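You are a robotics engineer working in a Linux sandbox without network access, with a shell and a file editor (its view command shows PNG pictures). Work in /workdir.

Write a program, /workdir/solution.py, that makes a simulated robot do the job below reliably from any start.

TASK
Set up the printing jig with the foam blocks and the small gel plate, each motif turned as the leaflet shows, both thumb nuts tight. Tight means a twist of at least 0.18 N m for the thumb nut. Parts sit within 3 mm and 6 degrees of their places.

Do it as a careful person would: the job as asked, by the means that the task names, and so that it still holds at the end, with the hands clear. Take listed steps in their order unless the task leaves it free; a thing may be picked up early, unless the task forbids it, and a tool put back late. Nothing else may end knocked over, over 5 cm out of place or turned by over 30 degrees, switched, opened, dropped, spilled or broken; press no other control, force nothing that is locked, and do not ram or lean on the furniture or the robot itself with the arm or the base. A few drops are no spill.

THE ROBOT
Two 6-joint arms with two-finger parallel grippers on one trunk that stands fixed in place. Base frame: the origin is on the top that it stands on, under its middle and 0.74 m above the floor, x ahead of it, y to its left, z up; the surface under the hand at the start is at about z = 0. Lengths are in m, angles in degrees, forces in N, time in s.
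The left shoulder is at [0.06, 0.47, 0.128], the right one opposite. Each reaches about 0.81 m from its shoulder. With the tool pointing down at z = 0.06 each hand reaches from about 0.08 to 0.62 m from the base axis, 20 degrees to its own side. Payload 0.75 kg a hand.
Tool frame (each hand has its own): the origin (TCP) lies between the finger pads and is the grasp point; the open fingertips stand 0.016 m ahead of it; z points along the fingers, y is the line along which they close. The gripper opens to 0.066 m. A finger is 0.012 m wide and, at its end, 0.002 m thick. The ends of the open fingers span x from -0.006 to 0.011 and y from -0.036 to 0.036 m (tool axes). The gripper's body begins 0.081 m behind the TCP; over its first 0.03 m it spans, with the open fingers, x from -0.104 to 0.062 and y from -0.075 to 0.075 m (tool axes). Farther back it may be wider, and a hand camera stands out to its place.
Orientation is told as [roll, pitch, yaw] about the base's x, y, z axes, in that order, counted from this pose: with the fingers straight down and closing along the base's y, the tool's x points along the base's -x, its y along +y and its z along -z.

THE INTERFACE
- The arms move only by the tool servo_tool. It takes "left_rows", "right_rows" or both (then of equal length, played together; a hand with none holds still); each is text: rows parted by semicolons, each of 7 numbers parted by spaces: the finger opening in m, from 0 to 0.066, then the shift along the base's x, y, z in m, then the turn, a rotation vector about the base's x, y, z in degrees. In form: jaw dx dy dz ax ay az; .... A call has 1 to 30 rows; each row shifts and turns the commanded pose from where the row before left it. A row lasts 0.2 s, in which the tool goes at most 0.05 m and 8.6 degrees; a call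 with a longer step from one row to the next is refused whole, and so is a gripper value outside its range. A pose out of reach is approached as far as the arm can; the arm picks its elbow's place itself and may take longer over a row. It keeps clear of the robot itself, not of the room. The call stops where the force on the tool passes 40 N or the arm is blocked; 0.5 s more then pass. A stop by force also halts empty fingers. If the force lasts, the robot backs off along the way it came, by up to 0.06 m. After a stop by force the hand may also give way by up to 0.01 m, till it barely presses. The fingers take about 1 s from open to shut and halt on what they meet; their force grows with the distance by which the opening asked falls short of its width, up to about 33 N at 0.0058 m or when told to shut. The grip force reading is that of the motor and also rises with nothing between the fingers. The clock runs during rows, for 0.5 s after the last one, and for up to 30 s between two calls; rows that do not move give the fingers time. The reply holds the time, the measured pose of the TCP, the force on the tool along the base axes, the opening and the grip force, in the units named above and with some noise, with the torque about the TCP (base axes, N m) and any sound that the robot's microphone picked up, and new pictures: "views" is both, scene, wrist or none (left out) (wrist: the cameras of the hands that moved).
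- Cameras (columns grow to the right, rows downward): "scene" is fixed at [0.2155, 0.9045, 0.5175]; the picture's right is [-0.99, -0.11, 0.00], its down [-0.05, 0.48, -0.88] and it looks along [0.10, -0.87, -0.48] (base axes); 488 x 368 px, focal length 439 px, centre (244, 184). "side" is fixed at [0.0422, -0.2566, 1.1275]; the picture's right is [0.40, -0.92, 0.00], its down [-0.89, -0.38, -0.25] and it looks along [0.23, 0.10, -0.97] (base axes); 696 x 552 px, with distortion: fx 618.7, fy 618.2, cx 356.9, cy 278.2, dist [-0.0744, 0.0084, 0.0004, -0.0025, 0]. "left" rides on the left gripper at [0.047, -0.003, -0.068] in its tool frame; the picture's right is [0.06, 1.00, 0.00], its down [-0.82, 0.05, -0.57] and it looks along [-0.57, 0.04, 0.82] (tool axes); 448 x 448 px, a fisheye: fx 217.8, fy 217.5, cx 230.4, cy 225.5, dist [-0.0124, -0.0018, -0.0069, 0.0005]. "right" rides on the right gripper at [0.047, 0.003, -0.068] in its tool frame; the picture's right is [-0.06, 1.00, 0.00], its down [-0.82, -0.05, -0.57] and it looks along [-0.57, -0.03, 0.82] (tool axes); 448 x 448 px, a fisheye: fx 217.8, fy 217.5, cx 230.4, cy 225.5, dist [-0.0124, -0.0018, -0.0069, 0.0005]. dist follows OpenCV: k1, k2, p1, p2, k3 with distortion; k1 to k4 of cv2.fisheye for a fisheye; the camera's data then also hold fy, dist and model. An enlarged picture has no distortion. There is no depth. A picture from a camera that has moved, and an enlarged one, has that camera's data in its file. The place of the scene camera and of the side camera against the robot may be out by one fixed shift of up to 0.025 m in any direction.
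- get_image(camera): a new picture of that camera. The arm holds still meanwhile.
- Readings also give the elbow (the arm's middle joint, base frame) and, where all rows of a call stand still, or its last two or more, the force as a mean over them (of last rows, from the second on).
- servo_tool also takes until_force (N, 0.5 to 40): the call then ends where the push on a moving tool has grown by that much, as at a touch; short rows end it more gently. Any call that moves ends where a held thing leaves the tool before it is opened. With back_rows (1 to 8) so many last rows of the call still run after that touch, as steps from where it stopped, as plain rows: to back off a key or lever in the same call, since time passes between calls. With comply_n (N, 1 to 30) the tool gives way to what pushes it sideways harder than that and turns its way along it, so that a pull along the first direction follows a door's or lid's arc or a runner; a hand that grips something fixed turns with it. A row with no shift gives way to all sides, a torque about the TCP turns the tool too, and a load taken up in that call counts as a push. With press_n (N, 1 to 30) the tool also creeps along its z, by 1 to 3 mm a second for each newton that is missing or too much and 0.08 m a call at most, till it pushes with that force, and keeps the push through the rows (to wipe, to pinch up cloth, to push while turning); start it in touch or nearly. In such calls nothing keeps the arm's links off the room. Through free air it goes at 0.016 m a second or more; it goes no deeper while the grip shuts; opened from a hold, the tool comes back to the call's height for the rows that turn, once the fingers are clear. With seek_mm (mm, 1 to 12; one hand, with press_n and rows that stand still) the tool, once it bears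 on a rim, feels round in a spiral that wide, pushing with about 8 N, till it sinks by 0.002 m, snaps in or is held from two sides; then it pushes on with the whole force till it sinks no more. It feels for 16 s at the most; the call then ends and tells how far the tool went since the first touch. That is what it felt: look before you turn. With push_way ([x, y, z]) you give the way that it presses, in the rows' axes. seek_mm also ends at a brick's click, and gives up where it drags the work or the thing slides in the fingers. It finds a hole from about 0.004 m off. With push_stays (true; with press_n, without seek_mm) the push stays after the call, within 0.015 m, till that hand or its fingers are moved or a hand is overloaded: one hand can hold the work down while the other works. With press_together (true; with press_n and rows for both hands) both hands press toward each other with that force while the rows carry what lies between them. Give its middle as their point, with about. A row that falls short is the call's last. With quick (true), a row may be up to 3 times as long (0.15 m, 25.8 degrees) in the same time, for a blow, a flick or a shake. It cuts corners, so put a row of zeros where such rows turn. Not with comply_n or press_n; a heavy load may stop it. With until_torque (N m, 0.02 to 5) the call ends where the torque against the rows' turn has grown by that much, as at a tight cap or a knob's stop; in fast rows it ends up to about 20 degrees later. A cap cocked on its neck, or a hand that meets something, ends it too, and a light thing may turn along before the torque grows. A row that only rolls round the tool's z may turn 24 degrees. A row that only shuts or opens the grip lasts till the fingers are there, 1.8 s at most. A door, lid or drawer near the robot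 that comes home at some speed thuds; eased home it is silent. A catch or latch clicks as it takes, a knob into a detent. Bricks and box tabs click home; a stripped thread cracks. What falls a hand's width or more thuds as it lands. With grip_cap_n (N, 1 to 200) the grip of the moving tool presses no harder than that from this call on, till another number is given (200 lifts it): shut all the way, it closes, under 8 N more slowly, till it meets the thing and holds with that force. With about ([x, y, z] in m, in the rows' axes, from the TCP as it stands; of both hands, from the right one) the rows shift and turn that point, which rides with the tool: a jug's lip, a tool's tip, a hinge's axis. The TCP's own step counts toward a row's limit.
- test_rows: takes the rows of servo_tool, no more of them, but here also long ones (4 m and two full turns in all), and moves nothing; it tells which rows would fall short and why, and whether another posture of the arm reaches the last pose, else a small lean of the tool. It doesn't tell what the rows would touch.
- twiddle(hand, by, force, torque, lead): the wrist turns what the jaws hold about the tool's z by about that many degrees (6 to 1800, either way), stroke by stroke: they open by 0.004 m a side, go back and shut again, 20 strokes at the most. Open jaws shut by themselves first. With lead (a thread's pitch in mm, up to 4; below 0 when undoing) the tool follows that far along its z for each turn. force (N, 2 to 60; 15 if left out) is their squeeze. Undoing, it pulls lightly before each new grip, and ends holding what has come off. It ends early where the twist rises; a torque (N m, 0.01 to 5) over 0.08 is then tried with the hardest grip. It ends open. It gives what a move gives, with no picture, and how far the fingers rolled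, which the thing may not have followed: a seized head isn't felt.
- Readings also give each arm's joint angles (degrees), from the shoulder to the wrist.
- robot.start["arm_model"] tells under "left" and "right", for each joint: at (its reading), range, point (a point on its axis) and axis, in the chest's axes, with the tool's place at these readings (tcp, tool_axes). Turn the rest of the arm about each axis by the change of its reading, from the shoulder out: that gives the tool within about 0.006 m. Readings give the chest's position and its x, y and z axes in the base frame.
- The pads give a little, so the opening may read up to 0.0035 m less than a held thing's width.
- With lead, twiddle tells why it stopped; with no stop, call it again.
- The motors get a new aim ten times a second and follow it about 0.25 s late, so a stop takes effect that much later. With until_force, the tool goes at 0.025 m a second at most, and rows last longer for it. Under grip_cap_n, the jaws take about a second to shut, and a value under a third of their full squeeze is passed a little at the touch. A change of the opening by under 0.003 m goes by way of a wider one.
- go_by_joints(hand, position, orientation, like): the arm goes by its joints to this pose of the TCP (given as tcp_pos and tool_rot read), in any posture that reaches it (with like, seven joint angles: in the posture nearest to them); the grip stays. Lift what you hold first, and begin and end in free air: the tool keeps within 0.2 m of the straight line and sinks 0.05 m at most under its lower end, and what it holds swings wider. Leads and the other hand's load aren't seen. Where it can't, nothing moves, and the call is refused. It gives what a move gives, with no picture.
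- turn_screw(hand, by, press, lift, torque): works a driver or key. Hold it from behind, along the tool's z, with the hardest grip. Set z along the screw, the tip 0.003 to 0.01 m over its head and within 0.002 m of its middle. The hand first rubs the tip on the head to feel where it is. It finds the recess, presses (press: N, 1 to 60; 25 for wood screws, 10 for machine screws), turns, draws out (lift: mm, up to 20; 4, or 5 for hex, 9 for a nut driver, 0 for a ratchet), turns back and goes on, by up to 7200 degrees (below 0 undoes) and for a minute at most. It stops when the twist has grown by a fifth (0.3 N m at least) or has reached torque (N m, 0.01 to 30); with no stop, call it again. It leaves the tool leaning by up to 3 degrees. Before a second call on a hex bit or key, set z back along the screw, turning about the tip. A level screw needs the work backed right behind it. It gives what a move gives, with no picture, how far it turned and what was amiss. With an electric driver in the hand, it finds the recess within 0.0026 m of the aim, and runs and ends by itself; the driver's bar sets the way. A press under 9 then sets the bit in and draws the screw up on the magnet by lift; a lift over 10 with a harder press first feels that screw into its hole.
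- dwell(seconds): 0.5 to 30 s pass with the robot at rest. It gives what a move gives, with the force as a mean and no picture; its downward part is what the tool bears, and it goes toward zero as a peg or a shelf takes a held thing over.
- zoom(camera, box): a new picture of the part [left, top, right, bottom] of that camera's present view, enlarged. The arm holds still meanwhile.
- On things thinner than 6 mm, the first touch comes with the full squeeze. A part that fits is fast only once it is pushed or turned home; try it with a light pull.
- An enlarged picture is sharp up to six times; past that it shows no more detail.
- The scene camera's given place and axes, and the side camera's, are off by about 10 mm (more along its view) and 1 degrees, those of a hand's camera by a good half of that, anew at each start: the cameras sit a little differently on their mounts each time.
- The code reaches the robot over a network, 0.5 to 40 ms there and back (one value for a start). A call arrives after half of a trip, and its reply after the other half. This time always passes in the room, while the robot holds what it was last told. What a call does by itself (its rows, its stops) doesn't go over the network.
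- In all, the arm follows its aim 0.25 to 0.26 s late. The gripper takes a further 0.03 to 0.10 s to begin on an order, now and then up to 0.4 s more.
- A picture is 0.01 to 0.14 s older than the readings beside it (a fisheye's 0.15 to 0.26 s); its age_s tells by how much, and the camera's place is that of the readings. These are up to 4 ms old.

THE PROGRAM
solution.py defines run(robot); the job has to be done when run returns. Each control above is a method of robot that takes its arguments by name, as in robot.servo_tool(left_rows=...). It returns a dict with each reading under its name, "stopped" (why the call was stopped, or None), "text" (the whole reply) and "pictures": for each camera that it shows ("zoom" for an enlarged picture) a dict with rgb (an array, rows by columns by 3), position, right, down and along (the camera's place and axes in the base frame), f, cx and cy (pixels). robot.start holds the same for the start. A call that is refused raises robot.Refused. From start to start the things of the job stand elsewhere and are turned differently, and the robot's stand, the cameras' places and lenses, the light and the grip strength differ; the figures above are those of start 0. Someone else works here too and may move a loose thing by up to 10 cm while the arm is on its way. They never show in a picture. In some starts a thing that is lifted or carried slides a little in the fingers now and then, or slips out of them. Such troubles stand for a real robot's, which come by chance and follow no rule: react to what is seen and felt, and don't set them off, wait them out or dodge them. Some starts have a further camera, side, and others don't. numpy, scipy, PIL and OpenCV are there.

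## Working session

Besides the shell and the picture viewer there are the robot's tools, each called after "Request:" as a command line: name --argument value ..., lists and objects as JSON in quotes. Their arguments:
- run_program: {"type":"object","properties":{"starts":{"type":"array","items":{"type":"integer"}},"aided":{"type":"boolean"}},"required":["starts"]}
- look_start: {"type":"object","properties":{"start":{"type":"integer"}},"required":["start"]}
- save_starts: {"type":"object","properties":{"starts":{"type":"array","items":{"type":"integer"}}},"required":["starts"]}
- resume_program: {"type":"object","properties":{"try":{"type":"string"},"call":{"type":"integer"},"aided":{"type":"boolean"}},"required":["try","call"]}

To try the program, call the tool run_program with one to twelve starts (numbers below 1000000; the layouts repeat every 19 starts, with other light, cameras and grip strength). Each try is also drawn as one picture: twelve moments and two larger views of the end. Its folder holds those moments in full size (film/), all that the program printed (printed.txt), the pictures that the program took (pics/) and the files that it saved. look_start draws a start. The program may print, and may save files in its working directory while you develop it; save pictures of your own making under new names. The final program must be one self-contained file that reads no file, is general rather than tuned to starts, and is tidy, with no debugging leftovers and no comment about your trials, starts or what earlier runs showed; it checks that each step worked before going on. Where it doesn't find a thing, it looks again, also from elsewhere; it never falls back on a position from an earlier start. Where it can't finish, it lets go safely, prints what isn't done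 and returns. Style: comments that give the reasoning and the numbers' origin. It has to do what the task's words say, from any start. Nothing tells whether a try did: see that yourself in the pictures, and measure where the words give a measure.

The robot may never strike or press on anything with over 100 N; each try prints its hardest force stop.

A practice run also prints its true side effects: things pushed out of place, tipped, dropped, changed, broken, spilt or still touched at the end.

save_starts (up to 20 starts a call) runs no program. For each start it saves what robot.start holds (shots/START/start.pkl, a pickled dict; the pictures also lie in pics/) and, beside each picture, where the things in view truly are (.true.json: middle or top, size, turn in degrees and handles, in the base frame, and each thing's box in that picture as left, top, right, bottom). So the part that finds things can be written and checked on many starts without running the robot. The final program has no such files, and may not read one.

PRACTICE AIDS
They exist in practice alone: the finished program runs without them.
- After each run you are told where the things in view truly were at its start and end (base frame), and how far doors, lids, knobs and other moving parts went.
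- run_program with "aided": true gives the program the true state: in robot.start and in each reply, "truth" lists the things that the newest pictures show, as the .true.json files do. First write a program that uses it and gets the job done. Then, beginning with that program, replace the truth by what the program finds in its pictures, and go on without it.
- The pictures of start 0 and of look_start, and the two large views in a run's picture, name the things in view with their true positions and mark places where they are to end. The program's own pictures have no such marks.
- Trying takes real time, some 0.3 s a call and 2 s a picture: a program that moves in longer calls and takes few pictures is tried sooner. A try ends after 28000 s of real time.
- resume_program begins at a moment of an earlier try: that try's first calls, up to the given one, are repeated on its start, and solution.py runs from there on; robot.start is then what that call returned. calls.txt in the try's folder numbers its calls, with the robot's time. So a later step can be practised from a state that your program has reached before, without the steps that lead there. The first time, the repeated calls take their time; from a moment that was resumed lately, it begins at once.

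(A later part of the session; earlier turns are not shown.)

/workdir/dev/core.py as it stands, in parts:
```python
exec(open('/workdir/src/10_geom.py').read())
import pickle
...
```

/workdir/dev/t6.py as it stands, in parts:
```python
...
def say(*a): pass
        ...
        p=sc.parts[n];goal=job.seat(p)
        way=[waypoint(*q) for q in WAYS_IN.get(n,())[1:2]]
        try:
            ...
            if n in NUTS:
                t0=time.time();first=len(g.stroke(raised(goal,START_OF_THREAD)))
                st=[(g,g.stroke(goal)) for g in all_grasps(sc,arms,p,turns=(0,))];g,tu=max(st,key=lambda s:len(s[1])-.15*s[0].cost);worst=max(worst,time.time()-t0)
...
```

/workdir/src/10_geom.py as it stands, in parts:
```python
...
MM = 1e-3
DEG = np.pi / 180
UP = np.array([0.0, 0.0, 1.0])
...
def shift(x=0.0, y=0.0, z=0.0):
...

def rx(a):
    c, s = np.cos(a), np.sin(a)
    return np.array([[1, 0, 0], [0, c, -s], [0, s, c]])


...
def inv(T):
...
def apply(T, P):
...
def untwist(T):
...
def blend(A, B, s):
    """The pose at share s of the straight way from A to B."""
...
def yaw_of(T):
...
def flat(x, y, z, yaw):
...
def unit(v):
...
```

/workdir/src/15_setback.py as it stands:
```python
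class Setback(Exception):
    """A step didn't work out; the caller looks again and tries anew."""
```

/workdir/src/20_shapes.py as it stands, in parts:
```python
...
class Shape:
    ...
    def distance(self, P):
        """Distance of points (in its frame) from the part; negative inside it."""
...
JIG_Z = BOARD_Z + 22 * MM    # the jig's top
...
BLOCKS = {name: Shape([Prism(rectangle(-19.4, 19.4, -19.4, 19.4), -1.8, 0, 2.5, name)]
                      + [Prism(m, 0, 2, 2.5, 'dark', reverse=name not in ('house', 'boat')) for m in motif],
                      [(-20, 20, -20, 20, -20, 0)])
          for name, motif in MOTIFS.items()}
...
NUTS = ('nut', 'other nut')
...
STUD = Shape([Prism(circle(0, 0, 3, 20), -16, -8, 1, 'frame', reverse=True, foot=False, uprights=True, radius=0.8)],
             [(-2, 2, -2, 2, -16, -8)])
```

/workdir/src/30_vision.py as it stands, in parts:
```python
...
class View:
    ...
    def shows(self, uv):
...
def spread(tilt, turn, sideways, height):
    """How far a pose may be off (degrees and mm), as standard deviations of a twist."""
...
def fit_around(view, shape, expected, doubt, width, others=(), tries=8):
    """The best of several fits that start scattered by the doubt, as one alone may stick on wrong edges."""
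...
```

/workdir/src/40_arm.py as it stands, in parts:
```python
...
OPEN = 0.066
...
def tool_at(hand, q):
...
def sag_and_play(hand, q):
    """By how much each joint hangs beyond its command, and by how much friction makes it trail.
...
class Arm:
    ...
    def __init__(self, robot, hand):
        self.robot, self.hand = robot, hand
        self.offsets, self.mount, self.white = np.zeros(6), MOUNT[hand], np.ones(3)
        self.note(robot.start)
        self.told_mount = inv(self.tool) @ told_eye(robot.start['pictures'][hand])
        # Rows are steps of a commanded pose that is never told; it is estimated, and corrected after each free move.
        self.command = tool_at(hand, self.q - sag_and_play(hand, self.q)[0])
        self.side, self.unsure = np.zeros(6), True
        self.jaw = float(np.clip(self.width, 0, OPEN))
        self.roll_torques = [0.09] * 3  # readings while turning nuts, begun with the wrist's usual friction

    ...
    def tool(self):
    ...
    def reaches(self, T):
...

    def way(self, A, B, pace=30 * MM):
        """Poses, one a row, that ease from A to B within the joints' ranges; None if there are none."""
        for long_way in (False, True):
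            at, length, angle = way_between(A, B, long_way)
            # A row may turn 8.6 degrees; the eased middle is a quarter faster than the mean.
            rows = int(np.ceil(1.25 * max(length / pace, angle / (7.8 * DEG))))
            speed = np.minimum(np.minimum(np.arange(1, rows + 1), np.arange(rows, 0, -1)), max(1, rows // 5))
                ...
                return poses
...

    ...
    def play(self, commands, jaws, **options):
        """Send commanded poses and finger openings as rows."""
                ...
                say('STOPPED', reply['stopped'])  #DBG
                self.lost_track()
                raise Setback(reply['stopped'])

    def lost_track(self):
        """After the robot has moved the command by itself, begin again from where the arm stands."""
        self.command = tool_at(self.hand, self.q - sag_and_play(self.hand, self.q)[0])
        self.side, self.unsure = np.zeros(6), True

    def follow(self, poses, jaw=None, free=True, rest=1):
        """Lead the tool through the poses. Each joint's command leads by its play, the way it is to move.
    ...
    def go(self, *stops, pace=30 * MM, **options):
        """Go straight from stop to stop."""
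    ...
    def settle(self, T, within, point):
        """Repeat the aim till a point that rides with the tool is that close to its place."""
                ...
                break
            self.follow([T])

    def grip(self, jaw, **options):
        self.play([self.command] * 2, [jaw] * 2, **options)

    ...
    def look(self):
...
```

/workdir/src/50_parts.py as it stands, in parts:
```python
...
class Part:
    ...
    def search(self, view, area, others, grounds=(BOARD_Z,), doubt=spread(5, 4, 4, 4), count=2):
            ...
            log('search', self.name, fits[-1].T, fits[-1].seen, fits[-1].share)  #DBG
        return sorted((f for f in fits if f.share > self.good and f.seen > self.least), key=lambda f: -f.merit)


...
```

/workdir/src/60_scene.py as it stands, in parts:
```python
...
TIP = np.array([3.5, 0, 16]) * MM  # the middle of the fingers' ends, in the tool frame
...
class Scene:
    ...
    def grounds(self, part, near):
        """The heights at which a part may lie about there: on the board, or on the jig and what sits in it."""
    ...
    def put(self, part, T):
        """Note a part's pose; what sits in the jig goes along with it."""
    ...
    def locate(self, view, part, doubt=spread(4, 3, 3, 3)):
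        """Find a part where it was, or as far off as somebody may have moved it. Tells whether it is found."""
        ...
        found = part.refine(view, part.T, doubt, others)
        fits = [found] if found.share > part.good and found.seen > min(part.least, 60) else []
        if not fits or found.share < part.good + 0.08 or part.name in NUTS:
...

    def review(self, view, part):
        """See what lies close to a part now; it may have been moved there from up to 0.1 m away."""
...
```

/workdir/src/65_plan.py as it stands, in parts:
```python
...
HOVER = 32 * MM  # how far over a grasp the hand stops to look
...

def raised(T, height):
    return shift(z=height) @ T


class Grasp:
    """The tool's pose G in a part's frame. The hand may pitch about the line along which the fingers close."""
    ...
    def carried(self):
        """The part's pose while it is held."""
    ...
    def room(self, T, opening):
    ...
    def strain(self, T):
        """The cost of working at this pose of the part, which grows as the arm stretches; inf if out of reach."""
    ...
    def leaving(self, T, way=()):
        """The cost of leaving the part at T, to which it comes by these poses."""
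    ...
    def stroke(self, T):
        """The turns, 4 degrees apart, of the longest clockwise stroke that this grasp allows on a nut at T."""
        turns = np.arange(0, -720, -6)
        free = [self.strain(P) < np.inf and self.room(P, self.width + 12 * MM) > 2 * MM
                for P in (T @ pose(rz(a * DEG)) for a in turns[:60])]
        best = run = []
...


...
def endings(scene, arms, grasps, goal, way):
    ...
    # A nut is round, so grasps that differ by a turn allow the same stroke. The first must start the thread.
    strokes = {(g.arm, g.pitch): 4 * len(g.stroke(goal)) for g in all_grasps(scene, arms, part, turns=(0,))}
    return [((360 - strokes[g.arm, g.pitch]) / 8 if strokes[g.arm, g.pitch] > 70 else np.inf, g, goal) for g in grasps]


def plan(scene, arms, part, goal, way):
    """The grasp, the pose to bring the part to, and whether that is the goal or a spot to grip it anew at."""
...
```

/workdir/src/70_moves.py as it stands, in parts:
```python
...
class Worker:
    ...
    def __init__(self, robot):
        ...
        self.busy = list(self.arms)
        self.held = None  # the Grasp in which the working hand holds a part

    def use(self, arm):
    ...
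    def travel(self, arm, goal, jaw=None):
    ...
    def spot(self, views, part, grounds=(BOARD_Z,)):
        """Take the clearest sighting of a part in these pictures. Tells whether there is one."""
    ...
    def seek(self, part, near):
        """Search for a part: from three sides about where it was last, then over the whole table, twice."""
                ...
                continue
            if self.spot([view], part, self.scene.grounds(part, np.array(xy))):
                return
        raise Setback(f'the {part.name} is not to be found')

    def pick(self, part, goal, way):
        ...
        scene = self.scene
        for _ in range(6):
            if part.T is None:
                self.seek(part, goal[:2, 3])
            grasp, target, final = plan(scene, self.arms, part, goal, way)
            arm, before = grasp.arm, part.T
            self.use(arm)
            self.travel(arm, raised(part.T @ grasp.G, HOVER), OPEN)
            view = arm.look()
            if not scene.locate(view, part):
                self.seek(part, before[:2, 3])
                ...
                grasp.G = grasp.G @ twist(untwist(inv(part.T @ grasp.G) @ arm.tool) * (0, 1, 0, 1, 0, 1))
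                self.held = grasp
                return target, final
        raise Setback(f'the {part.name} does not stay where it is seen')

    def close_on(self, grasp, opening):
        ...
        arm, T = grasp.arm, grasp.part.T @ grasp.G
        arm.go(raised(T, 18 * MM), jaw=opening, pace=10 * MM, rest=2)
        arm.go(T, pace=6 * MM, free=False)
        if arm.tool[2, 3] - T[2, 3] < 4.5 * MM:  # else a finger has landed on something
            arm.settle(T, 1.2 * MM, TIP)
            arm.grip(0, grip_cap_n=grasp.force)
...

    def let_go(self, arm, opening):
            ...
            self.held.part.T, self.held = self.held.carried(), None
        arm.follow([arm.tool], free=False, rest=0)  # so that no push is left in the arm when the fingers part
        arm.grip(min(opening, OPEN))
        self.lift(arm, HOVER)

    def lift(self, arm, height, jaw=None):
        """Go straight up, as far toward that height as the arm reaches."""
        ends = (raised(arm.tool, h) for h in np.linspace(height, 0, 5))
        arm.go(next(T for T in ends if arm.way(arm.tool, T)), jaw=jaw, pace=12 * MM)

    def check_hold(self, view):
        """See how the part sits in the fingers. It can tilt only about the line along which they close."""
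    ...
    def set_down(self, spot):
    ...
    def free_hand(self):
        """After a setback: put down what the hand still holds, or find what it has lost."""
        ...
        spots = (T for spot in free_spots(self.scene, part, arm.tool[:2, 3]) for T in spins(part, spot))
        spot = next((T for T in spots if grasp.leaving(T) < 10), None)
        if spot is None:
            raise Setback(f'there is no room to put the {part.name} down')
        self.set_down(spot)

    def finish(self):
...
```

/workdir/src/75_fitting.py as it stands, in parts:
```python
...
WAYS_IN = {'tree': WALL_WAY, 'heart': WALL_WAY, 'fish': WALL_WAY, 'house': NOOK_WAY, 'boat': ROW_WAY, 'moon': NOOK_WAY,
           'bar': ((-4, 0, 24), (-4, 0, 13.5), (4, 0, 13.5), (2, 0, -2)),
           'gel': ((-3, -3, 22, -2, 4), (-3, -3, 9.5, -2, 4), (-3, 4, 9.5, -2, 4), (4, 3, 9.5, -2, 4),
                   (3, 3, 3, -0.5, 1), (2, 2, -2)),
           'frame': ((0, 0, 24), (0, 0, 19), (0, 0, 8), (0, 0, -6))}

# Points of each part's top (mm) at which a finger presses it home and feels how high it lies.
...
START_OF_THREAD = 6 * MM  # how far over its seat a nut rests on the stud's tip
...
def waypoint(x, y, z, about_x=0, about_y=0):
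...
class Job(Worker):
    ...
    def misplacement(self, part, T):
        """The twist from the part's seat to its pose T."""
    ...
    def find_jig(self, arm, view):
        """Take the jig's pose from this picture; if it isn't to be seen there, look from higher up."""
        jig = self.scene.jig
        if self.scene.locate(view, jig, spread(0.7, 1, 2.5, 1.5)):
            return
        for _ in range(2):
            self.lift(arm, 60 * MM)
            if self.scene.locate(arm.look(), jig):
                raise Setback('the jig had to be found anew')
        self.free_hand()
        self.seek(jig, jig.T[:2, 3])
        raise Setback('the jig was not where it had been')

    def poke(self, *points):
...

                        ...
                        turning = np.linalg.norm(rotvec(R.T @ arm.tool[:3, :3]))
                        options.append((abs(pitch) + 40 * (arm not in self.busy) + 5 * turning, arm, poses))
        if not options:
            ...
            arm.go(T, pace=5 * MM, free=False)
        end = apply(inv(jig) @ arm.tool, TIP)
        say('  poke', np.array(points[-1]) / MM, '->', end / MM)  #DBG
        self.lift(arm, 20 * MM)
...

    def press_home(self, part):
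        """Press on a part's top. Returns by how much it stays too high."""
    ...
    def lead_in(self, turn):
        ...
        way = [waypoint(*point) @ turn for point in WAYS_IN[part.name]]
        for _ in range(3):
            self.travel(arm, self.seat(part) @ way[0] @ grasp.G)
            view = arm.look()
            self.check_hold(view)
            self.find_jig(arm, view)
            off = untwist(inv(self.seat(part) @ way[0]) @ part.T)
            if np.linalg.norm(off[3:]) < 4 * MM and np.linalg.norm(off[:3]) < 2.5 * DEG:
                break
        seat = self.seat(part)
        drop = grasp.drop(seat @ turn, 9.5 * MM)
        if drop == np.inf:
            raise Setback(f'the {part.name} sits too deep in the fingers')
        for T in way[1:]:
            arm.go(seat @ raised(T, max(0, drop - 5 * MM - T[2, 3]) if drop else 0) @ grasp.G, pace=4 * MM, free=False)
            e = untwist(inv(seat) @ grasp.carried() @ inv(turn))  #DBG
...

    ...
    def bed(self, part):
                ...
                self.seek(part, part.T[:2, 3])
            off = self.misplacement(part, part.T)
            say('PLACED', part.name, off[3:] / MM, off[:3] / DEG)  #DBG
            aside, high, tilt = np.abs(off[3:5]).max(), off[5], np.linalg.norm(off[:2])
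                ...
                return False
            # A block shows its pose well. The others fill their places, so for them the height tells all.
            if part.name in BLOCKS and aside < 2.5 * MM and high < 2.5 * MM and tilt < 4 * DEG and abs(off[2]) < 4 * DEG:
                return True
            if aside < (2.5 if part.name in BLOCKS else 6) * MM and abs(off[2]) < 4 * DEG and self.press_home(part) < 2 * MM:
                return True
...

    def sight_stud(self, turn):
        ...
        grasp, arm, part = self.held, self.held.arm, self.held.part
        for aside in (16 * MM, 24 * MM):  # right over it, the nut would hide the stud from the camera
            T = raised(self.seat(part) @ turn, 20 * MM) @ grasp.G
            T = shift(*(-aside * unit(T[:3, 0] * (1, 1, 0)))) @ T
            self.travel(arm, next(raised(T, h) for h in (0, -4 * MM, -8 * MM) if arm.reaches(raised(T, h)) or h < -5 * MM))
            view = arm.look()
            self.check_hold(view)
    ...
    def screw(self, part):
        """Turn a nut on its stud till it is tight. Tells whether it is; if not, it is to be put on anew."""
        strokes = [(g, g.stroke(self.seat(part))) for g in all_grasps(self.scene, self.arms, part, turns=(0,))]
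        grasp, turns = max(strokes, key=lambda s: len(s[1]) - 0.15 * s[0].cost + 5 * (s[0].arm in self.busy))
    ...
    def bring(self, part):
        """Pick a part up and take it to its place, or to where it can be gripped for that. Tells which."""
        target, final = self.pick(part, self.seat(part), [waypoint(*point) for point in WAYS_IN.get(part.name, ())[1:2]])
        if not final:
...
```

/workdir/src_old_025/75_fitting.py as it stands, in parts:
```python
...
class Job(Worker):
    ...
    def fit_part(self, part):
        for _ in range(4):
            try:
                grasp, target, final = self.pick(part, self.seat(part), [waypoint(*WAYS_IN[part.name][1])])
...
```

```bash
cd /workdir && cp -r src src_old_028 && python3 - <<'E'
def sub(f,a,b,n=1):
    s=open(f).read(); assert s.count(a)>=1,(f,a); open(f,'w').write(s.replace(a,b,n))
# arm: hold still while the fingers move
sub('src/40_arm.py',"""        self.command = tool_at(hand, self.q - sag_and_play(hand, self.q)[0])
        self.side, self.unsure = np.zeros(6), True
        self.jaw""","""        self.command, self.unsure = self.standstill(), True
        self.jaw""")
sub('src/40_arm.py',"""                self.lost_track()
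                raise Setback(reply['stopped'])

    def lost_track(self):
        \"\"\"After the robot has moved the command by itself, begin again from where the arm stands.\"\"\"
        self.command = tool_at(self.hand, self.q - sag_and_play(self.hand, self.q)[0])
        self.side, self.unsure = np.zeros(6), True
""","""                self.command, self.unsure = self.standstill(), True  # the robot has moved the command by itself
                raise Setback(reply['stopped'])

    def standstill(self):
        \"\"\"The command in the middle of each joint's play: under it the arm neither creeps nor pushes.\"\"\"
        self.side = np.zeros(6)
        return tool_at(self.hand, self.q - sag_and_play(self.hand, self.q)[0])
""")
sub('src/40_arm.py',"""        self.play([self.command] * 2, [jaw] * 2, **options)""","""        self.play([self.standstill()] * 3, [self.jaw, jaw, jaw], **options)""")
sub('src/40_arm.py',"""            self.follow([T])
""","""            say('  settle', (apply(self.tool, point) - apply(T, point)) / MM)  #DBG
            self.follow([T])
""")
sub('src/70_moves.py',"""        arm.follow([arm.tool], free=False, rest=0)  # so that no push is left in the arm when the fingers part
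""","")
sub('src/70_moves.py',"arm.settle(T, 1.2 * MM, TIP)","arm.settle(T, 1.7 * MM, TIP)")
# no phantom nuts inside other parts
sub('src/50_parts.py',"""        return sorted((f for f in fits if f.share > self.good and f.seen > self.least), key=lambda f: -f.merit)
""","""        return sorted((f for f in fits if f.share > self.good and f.seen > self.least and not self.inside(f.T, others)),
                      key=lambda f: -f.merit)

    def inside(self, T, others):
        \"\"\"Whether a nut at T would lie within another thing: the end of the bar looks much like one.\"\"\"
        return self.name in NUTS and any(shape.distance(apply(inv(place) @ T, [(0, 0, -5 * MM)]))[0] < 2 * MM
                                         for shape, place in others)
""")
# pick: look again when nothing can be planned
sub('src/70_moves.py',"""        for _ in range(6):
            if part.T is None:
                self.seek(part, goal[:2, 3])
            grasp, target, final = plan(scene, self.arms, part, goal, way)
""","""        for _ in range(6):
            if part.T is None:
                self.seek(part, goal[:2, 3])
            try:
                grasp, target, final = plan(scene, self.arms, part, goal, way)
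            except Setback:  # it, or something beside it, may not lie as was thought
                scene.review(self.seek(part, part.T[:2, 3]), part)
                grasp, target, final = plan(scene, self.arms, part, goal, way)
""")
sub('src/70_moves.py',"""            if self.spot([view], part, self.scene.grounds(part, np.array(xy))):
                return
""","""            if self.spot([view], part, self.scene.grounds(part, np.array(xy))):
                return view
""")
sub('src/70_moves.py',"""then over the whole table, twice.\"\"\"""","""then over the whole table, twice.

        Returns the picture that shows it.\"\"\"""")
sub('src/70_moves.py',"""                self.held = grasp
""","""                self.held, self.source = grasp, part.T
""")
sub('src/70_moves.py',"""        self.held = None  # the Grasp in which the working hand holds a part
""","""        self.held = self.source = None  # the Grasp in which the working hand holds a part, and where that lay
""")
sub('src/70_moves.py',"""        spot = next((T for T in spots if grasp.leaving(T) < 10), None)
        if spot is None:
            raise Setback(f'there is no room to put the {part.name} down')
        self.set_down(spot)
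""","""        self.set_down(next((T for T in spots if grasp.leaving(T) < 10), self.source))
""")
f='src/75_fitting.py'
sub(f,"""           'gel': ((-3, -3, 22, -2, 4), (-3, -3, 9.5, -2, 4), (-3, 4, 9.5, -2, 4), (4, 3, 9.5, -2, 4),
                   (3, 3, 3, -0.5, 1), (2, 2, -2)),
           'frame': ((0, 0, 24), (0, 0, 19), (0, 0, 8), (0, 0, -6))}
""","""           # The gel plate dips one corner into its pocket, then that whole long edge, and then the rest.
           'gel': ((-4, -3, 22, -2.5, 6), (-4, -3, 11.5, -2.5, 6), (-4, 4, 11.5, -2.5, 6), (-4, 2.5, 8, 0, 6),
                   (5, 1.5, 8, 0, 6), (4.5, 1, 2.5, 0, 3.5), (2, 1, -2)),
           # The frame would hide the jig; so it first stops aside, where the edge with the studs shows.
           'frame': ((0, -40, 26), (0, 0, 26), (0, 0, 19), (0, 0, 8), (0, 0, -6))}
""")
sub(f,"""        \"\"\"Take the jig's pose from this picture; if it isn't to be seen there, look from higher up.\"\"\"
        jig = self.scene.jig
        if self.scene.locate(view, jig, spread(0.7, 1, 2.5, 1.5)):
            return
        for _ in range(2):
            self.lift(arm, 60 * MM)
            if self.scene.locate(arm.look(), jig):
                raise Setback('the jig had to be found anew')
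        self.free_hand()
        self.seek(jig, jig.T[:2, 3])
        raise Setback('the jig was not where it had been')
""","""        \"\"\"Take the jig's pose from this picture, or else from higher up. Tells whether hand and jig are as they were.\"\"\"
        scene, jig, before = self.scene, self.scene.jig, self.scene.jig.T
        scene.put(jig, flat(*before[:2, 3], JIG_Z, yaw_of(before)))
        if scene.locate(view, jig, spread(0.7, 1, 2.5, 1.5)):
            return np.linalg.norm((jig.T - before)[:2, 3]) < 8 * MM
        for _ in range(2):
            self.lift(arm, 60 * MM)
            if scene.locate(arm.look(), jig):
                return False
        self.free_hand()
        self.seek(jig, jig.T[:2, 3])
        raise Setback('the jig was not where it had been')
""")
sub(f,"""                        options.append((abs(pitch) + 40 * (arm not in self.busy) + 5 * turning, arm, poses))""",
"""                        options.append((abs(pitch) + 40 * (arm not in self.busy) + 5 * turning, arm, poses))""")
sub(f,"""        end = apply(inv(jig) @ arm.tool, TIP)
""","""        end = apply(inv(jig) @ arm.tool, TIP) - 5 * MM * abs(arm.tool[2, 0]) * UP  # pitched, a corner touches first
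""")
sub(f,"""        for _ in range(3):
            self.travel(arm, self.seat(part) @ way[0] @ grasp.G)
            view = arm.look()
            self.check_hold(view)
            self.find_jig(arm, view)
            off = untwist(inv(self.seat(part) @ way[0]) @ part.T)
            if np.linalg.norm(off[3:]) < 4 * MM and np.linalg.norm(off[:3]) < 2.5 * DEG:
                break
        seat = self.seat(part)
""","""        for _ in range(3):
            if not arm.reaches(self.seat(part) @ way[0] @ grasp.G) and part.name == 'frame':
                way[0] = blend(way[0], way[1], 0.5)
            self.travel(arm, self.seat(part) @ way[0] @ grasp.G)
            view = arm.look()
            self.check_hold(view)
            self.find_jig(arm, view)
            off = untwist(inv(self.seat(part) @ way[0]) @ grasp.carried())
            if np.linalg.norm(off[3:]) < 6 * MM and np.linalg.norm(off[:3]) < 3 * DEG:
                break
        else:
            self.travel(arm, self.seat(part) @ way[0] @ grasp.G)
        seat = self.seat(part)
""")
sub(f,"""            if not arm.reaches(self.seat(part) @ way[0] @ grasp.G) and part.name == 'frame':
                way[0] = blend(way[0], way[1], 0.5)
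""","")
sub(f,"[waypoint(*point) for point in WAYS_IN.get(part.name, ())[1:2]])","[shift(x * MM, y * MM) for x, y, *_ in WAYS_IN.get(part.name, ())[:1]])")
sub('dev/t6.py',"way=[waypoint(*q) for q in WAYS_IN.get(n,())[1:2]]","way=[shift(x*MM,y*MM) for x,y,*_ in WAYS_IN.get(n,())[:1]]")
sub(f,"""        for _ in range(3):
            deep_enough""","""        for _ in range(4):
            deep_enough""")
sub(f,"""            off = self.misplacement(part, part.T)
            say('PLACED'""","""            below = min(0, self.misplacement(part, part.T)[5])
            if found:  # it can't lie below its seat: the picture has then misjudged how far away it is
                ray = part.T[:3, 3] - view.eye[:3, 3]
                part.T = shift(*(-below * ray / min(ray[2], -0.6 * np.linalg.norm(ray)))) @ part.T
            off = self.misplacement(part, part.T)
            say('PLACED'""")
sub(f,"""            # A block shows its pose well. The others fill their places, so for them the height tells all.
            if part.name in BLOCKS and aside < 2.5 * MM and high < 2.5 * MM and tilt < 4 * DEG and abs(off[2]) < 4 * DEG:
                return True
""","""            # Blocks and the frame show their poses well; with one stud in its hole, the frame would tilt by 2.5 degrees.
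            level = tilt < (4 if part.name in BLOCKS else 1.4) * DEG and abs(off[2]) < 4 * DEG
            if part.name not in ('bar', 'gel') and level and aside < 2.5 * MM and high < 3 * MM:
                return True
            # The others fill their places, so for them the height tells all.
""")
sub(f,"self.press_home(part) < 2 * MM:","self.press_home(part) < 2.8 * MM:")
sub(f,"""            self.find_jig(arm, view)
            found = fit_around(view, STUD""","""            if not self.find_jig(arm, view):
                continue
            found = fit_around(view, STUD""")
sub(f,"for aside in (16 * MM, 24 * MM):","for aside in (16 * MM, 24 * MM, 20 * MM):")
sub(f,"""            self.find_jig(arm, view)
            if not self.scene.locate(view, part, spread(2, 1, 1.5, 2)):
                self.seek(part, part.T[:2, 3])
""","""            if not self.find_jig(arm, view):
                raise Setback('the jig had to be found anew')
            if not self.scene.locate(view, part, spread(2, 1, 1.5, 2)):
                self.seek(part, part.T[:2, 3])
                self.use(arm)
                self.travel(arm, raised(self.seat(part) @ turns[0] @ grasp.G, HOVER), OPEN)
""")
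sub('src/60_scene.py',"found.seen > min(part.least, 60)","found.seen > min(part.least, 45)")
E
grep -n "lost_track" src/*.py; python3 dev/t6.py
```

```text
0 r20/8 l30/5 l20/8 r30/5 l-10/8 l-20/5 l20/6 l-20/10 r0/14 r75/4>(0.30,-0.26,35)>r0/4>(0.30,-0.26)>r0/8 [332,r0:332] r0/8 [332,r0:332]  9s 1s
1 l0/8 l0/8 l0/8 l0/5 l0/8 l0/5 l0/6 l20/10 r10/14 r0/8 [332,r0:332] r0/8>(0.18,0.04)>l0/8 [332,l0:332]  16s 5s
2 l20/8 l30/5 l10/8 l20/5 l0/8 l10/5 l20/6 l-10/10 r0/14 r0/8 [332,r0:332] r0/8 [332,r0:332]  8s 1s
3 l20/8 l0/8 l30/8 l10/5 l30/8 l30/5 l10/6 l0/16>(0.16,-0.04)>r0/10 r30/14 r20/8>(0.26,0.06)>r-20/8 [100,r-20:100] r0/8 [332,l0:332]  12s 1s
4 l0/8 r0/13>(0.12,-0.18)>r0/8 r0/8 l20/5 l20/8 l30/5 l10/13>(0.38,-0.02)>r0/6 l0/10 r0/14 r0/8 [332,l0:332] r0/8 [332,r0:332]  16s 3s
5 r0/8 l10/8 l20/8 l0/5 l-10/8 l0/5 l0/6 l0/16>(0.16,-0.04)>r0/10 r10/14 r0/8 [332,r0:332] r0/8>(0.24,0.04)>l0/8 [56,l-5:184]  15s 5s
6 l20/8 l10/8 r0/8 l0/5 l10/8 l0/5 l0/6 l0/16>(0.16,-0.04)>r0/10 r10/14 r0/8 [332,r0:332] r0/8>(0.24,0.04)>l0/8 [56,l-5:184]  16s 5s
7 l-10/8 l0/8 l10/8 l0/5 l10/8 l0/5 l0/6 l0/16>(0.16,-0.04)>r0/10 r-10/14 r0/8 [332,r0:332] r0/8>(0.18,0.04)>l0/8 [332,l0:332]  18s 7s
8 l-20/8 l-30/8 l30/8 l30/5 r0/8 l30/5 l0/13>(0.16,-0.04)>r0/6 l0/10 r0/14 r0/8 [332,l0:332] r0/8 [332,r0:332]  11s 2s
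9 l0/8 l0/8 l10/8 l0/5 l20/8 l-10/5 l0/6 l20/10 r0/14 r0/8 [340,r0:340] r0/8 [232,l-10:328]  14s 2s
10 l20/8 l10/8 l20/8 l0/5 l10/8 l0/5 l0/6 l0/16>(0.16,-0.04)>r0/10 r10/14 r0/8 [332,r0:332] r0/8>(0.24,0.04)>l0/8 [56,l-5:184]  16s 5s
11 l0/8 l0/8 l10/8 l-10/5 r0/8 l-20/5 l-10/6 l20/10 r0/14 r0/8 [332,l0:332] r0/8 [332,l0:332]  11s 2s
12 l0/8 l0/8 l0/8 l0/5 l0/8 l0/5 l0/6 l0/10 r20/14 r0/8>(0.40,0.00)>l0/8 [332,l0:332] r0/8 [332,l0:332]  20s 7s
13 l0/8 l0/8 l0/8 l0/5 l0/8 l0/5 l0/6 l20/10 r-10/14 r0/8 [332,r0:332] r0/8>(0.18,0.04)>l0/8 [332,l0:332]  18s 7s
14 l-10/8 l0/8 l0/8 l0/5 l0/8 l0/5 l0/6 l0/16>(0.16,-0.04)>r0/10 r-40/14 r15/8>(0.48,-0.18)>r-10/8 [116,r-15:140] r0/8>(0.24,0.04)>l0/8 [332,l0:332]  17s 5s
15 l0/8 l0/8 l0/8 l0/5 l0/8 l0/5 l0/6 l20/10 r10/14 r0/8 [332,r0:332] r0/8>(0.18,0.04)>l0/8 [332,l0:332]  17s 7s
16 l20/8 l10/8 r0/8 l0/5 l10/8 l0/5 l0/6 l0/16>(0.16,-0.04)>r0/10 r10/14 r75/4>(0.30,-0.26,35)>r0/4>(0.30,-0.26)>r0/8 [332,r0:332] r0/8>(0.24,0.04)>l0/8 [56,l-5:184]  15s 4s
17 r0/8 l0/8 l0/8 l0/5 l0/8 l0/5 l0/6 l0/10 r10/14 r0/8 [332,r0:332] r0/8>(0.36,0.00)>l0/8 [332,l0:332]  13s 3s
18 l20/8 l10/8 l20/8 l0/5 r0/8 l0/5 l0/6 l0/16>(0.16,-0.04)>r0/10 r10/14 r0/8 [332,r0:332] r0/8>(0.24,0.04)>l0/8 [56,l-5:184]  17s 6s
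```

```bash
cd /workdir && python3 - <<'E'
def sub(f,a,b,n=1):
    s=open(f).read(); assert s.count(a)>=1,(f,a); open(f,'w').write(s.replace(a,b,n))
sub('src/65_plan.py','''def raised(T, height):
    return shift(z=height) @ T


''','')
sub('src/10_geom.py','''def rx(a):''','''def raised(T, height):
    return shift(z=height) @ T


def rx(a):''')
sub('src/40_arm.py','''    def way(self, A, B''','''    def over(self, T, height):
        """The pose that far over T, or as near to that as the arm reaches."""
        return next((P for P in (raised(T, h) for h in np.linspace(height, 0, 9)) if self.reaches(P)), T)

    def way(self, A, B''')
sub('src/65_plan.py','''        free = [self.strain(P) < np.inf and self.room(P, self.width + 12 * MM) > 2 * MM
''','''        free = [self.arm.reaches(raised(P @ self.G, 20 * MM)) and self.room(P, self.width + 12 * MM) > 2 * MM
''')
sub('src/65_plan.py','''    strokes = {(g.arm, g.pitch): 4 * len(g.stroke(goal)) for''','''    strokes = {(g.arm, g.pitch): 4 * len(g.stroke(raised(goal, 6 * MM))) for''')
sub('src/70_moves.py','''        ends = (raised(arm.tool, h) for h in np.linspace(height, 0, 5))
        arm.go(next(T for T in ends if arm.way(arm.tool, T)), jaw=jaw, pace=12 * MM)''','''        ends = (raised(arm.tool, h) for h in np.linspace(height, 0, 9))
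        arm.go(next((T for T in ends if arm.way(arm.tool, T)), arm.tool), jaw=jaw, pace=12 * MM)''')
f='src/75_fitting.py'
sub(f,'''            T = raised(self.seat(part) @ turn, 20 * MM) @ grasp.G
            T = shift(*(-aside * unit(T[:3, 0] * (1, 1, 0)))) @ T
            self.travel(arm, next(raised(T, h) for h in (0, -4 * MM, -8 * MM) if arm.reaches(raised(T, h)) or h < -5 * MM))
''','''            T = raised(self.seat(part) @ turn, 14 * MM) @ grasp.G
            beside = shift(*(-aside * unit(T[:3, 0] * (1, 1, 0)))) @ T
            self.travel(arm, arm.over(beside if arm.reaches(beside) else T, 6 * MM))
''')
sub(f,"self.travel(arm, raised(part.T @ grasp.G, HOVER), OPEN)","self.travel(arm, arm.over(part.T @ grasp.G, HOVER), OPEN)")
sub(f,"self.travel(arm, raised(self.seat(part) @ turns[0] @ grasp.G, HOVER), OPEN)","self.travel(arm, arm.over(self.seat(part) @ turns[0] @ grasp.G, HOVER), OPEN)")
sub(f,"strokes = [(g, g.stroke(self.seat(part))) for g in","strokes = [(g, g.stroke(raised(self.seat(part), 4 * MM))) for g in")
sub('src/70_moves.py',"arm.go(raised(T, 18 * MM), jaw=opening","arm.go(arm.over(T, 18 * MM), jaw=opening")
sub('dev/t6.py',"g.stroke(raised(goal,START_OF_THREAD))","g.stroke(goal)")
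E
python3 dev/t6.py 3 5 9 14 | sed 's/.*\/14//'; python3 build.py
```

```text
 r20/8>(0.26,0.06)>r-15/8 [80,r-20:112] r0/8 [332,l0:332]  13s 2s
 r0/8 [332,r0:332] r0/8>(0.24,0.04)>l0/8 [332,l0:332]  17s 6s
 r0/8 [340,r0:340] r0/8 [232,l-10:328]  11s 1s
 r15/8>(0.48,-0.18)>r-10/8 [140,r-15:152] r0/8>(0.24,0.04)>l0/8 [332,l0:332]  17s 6s
1801 lines
```

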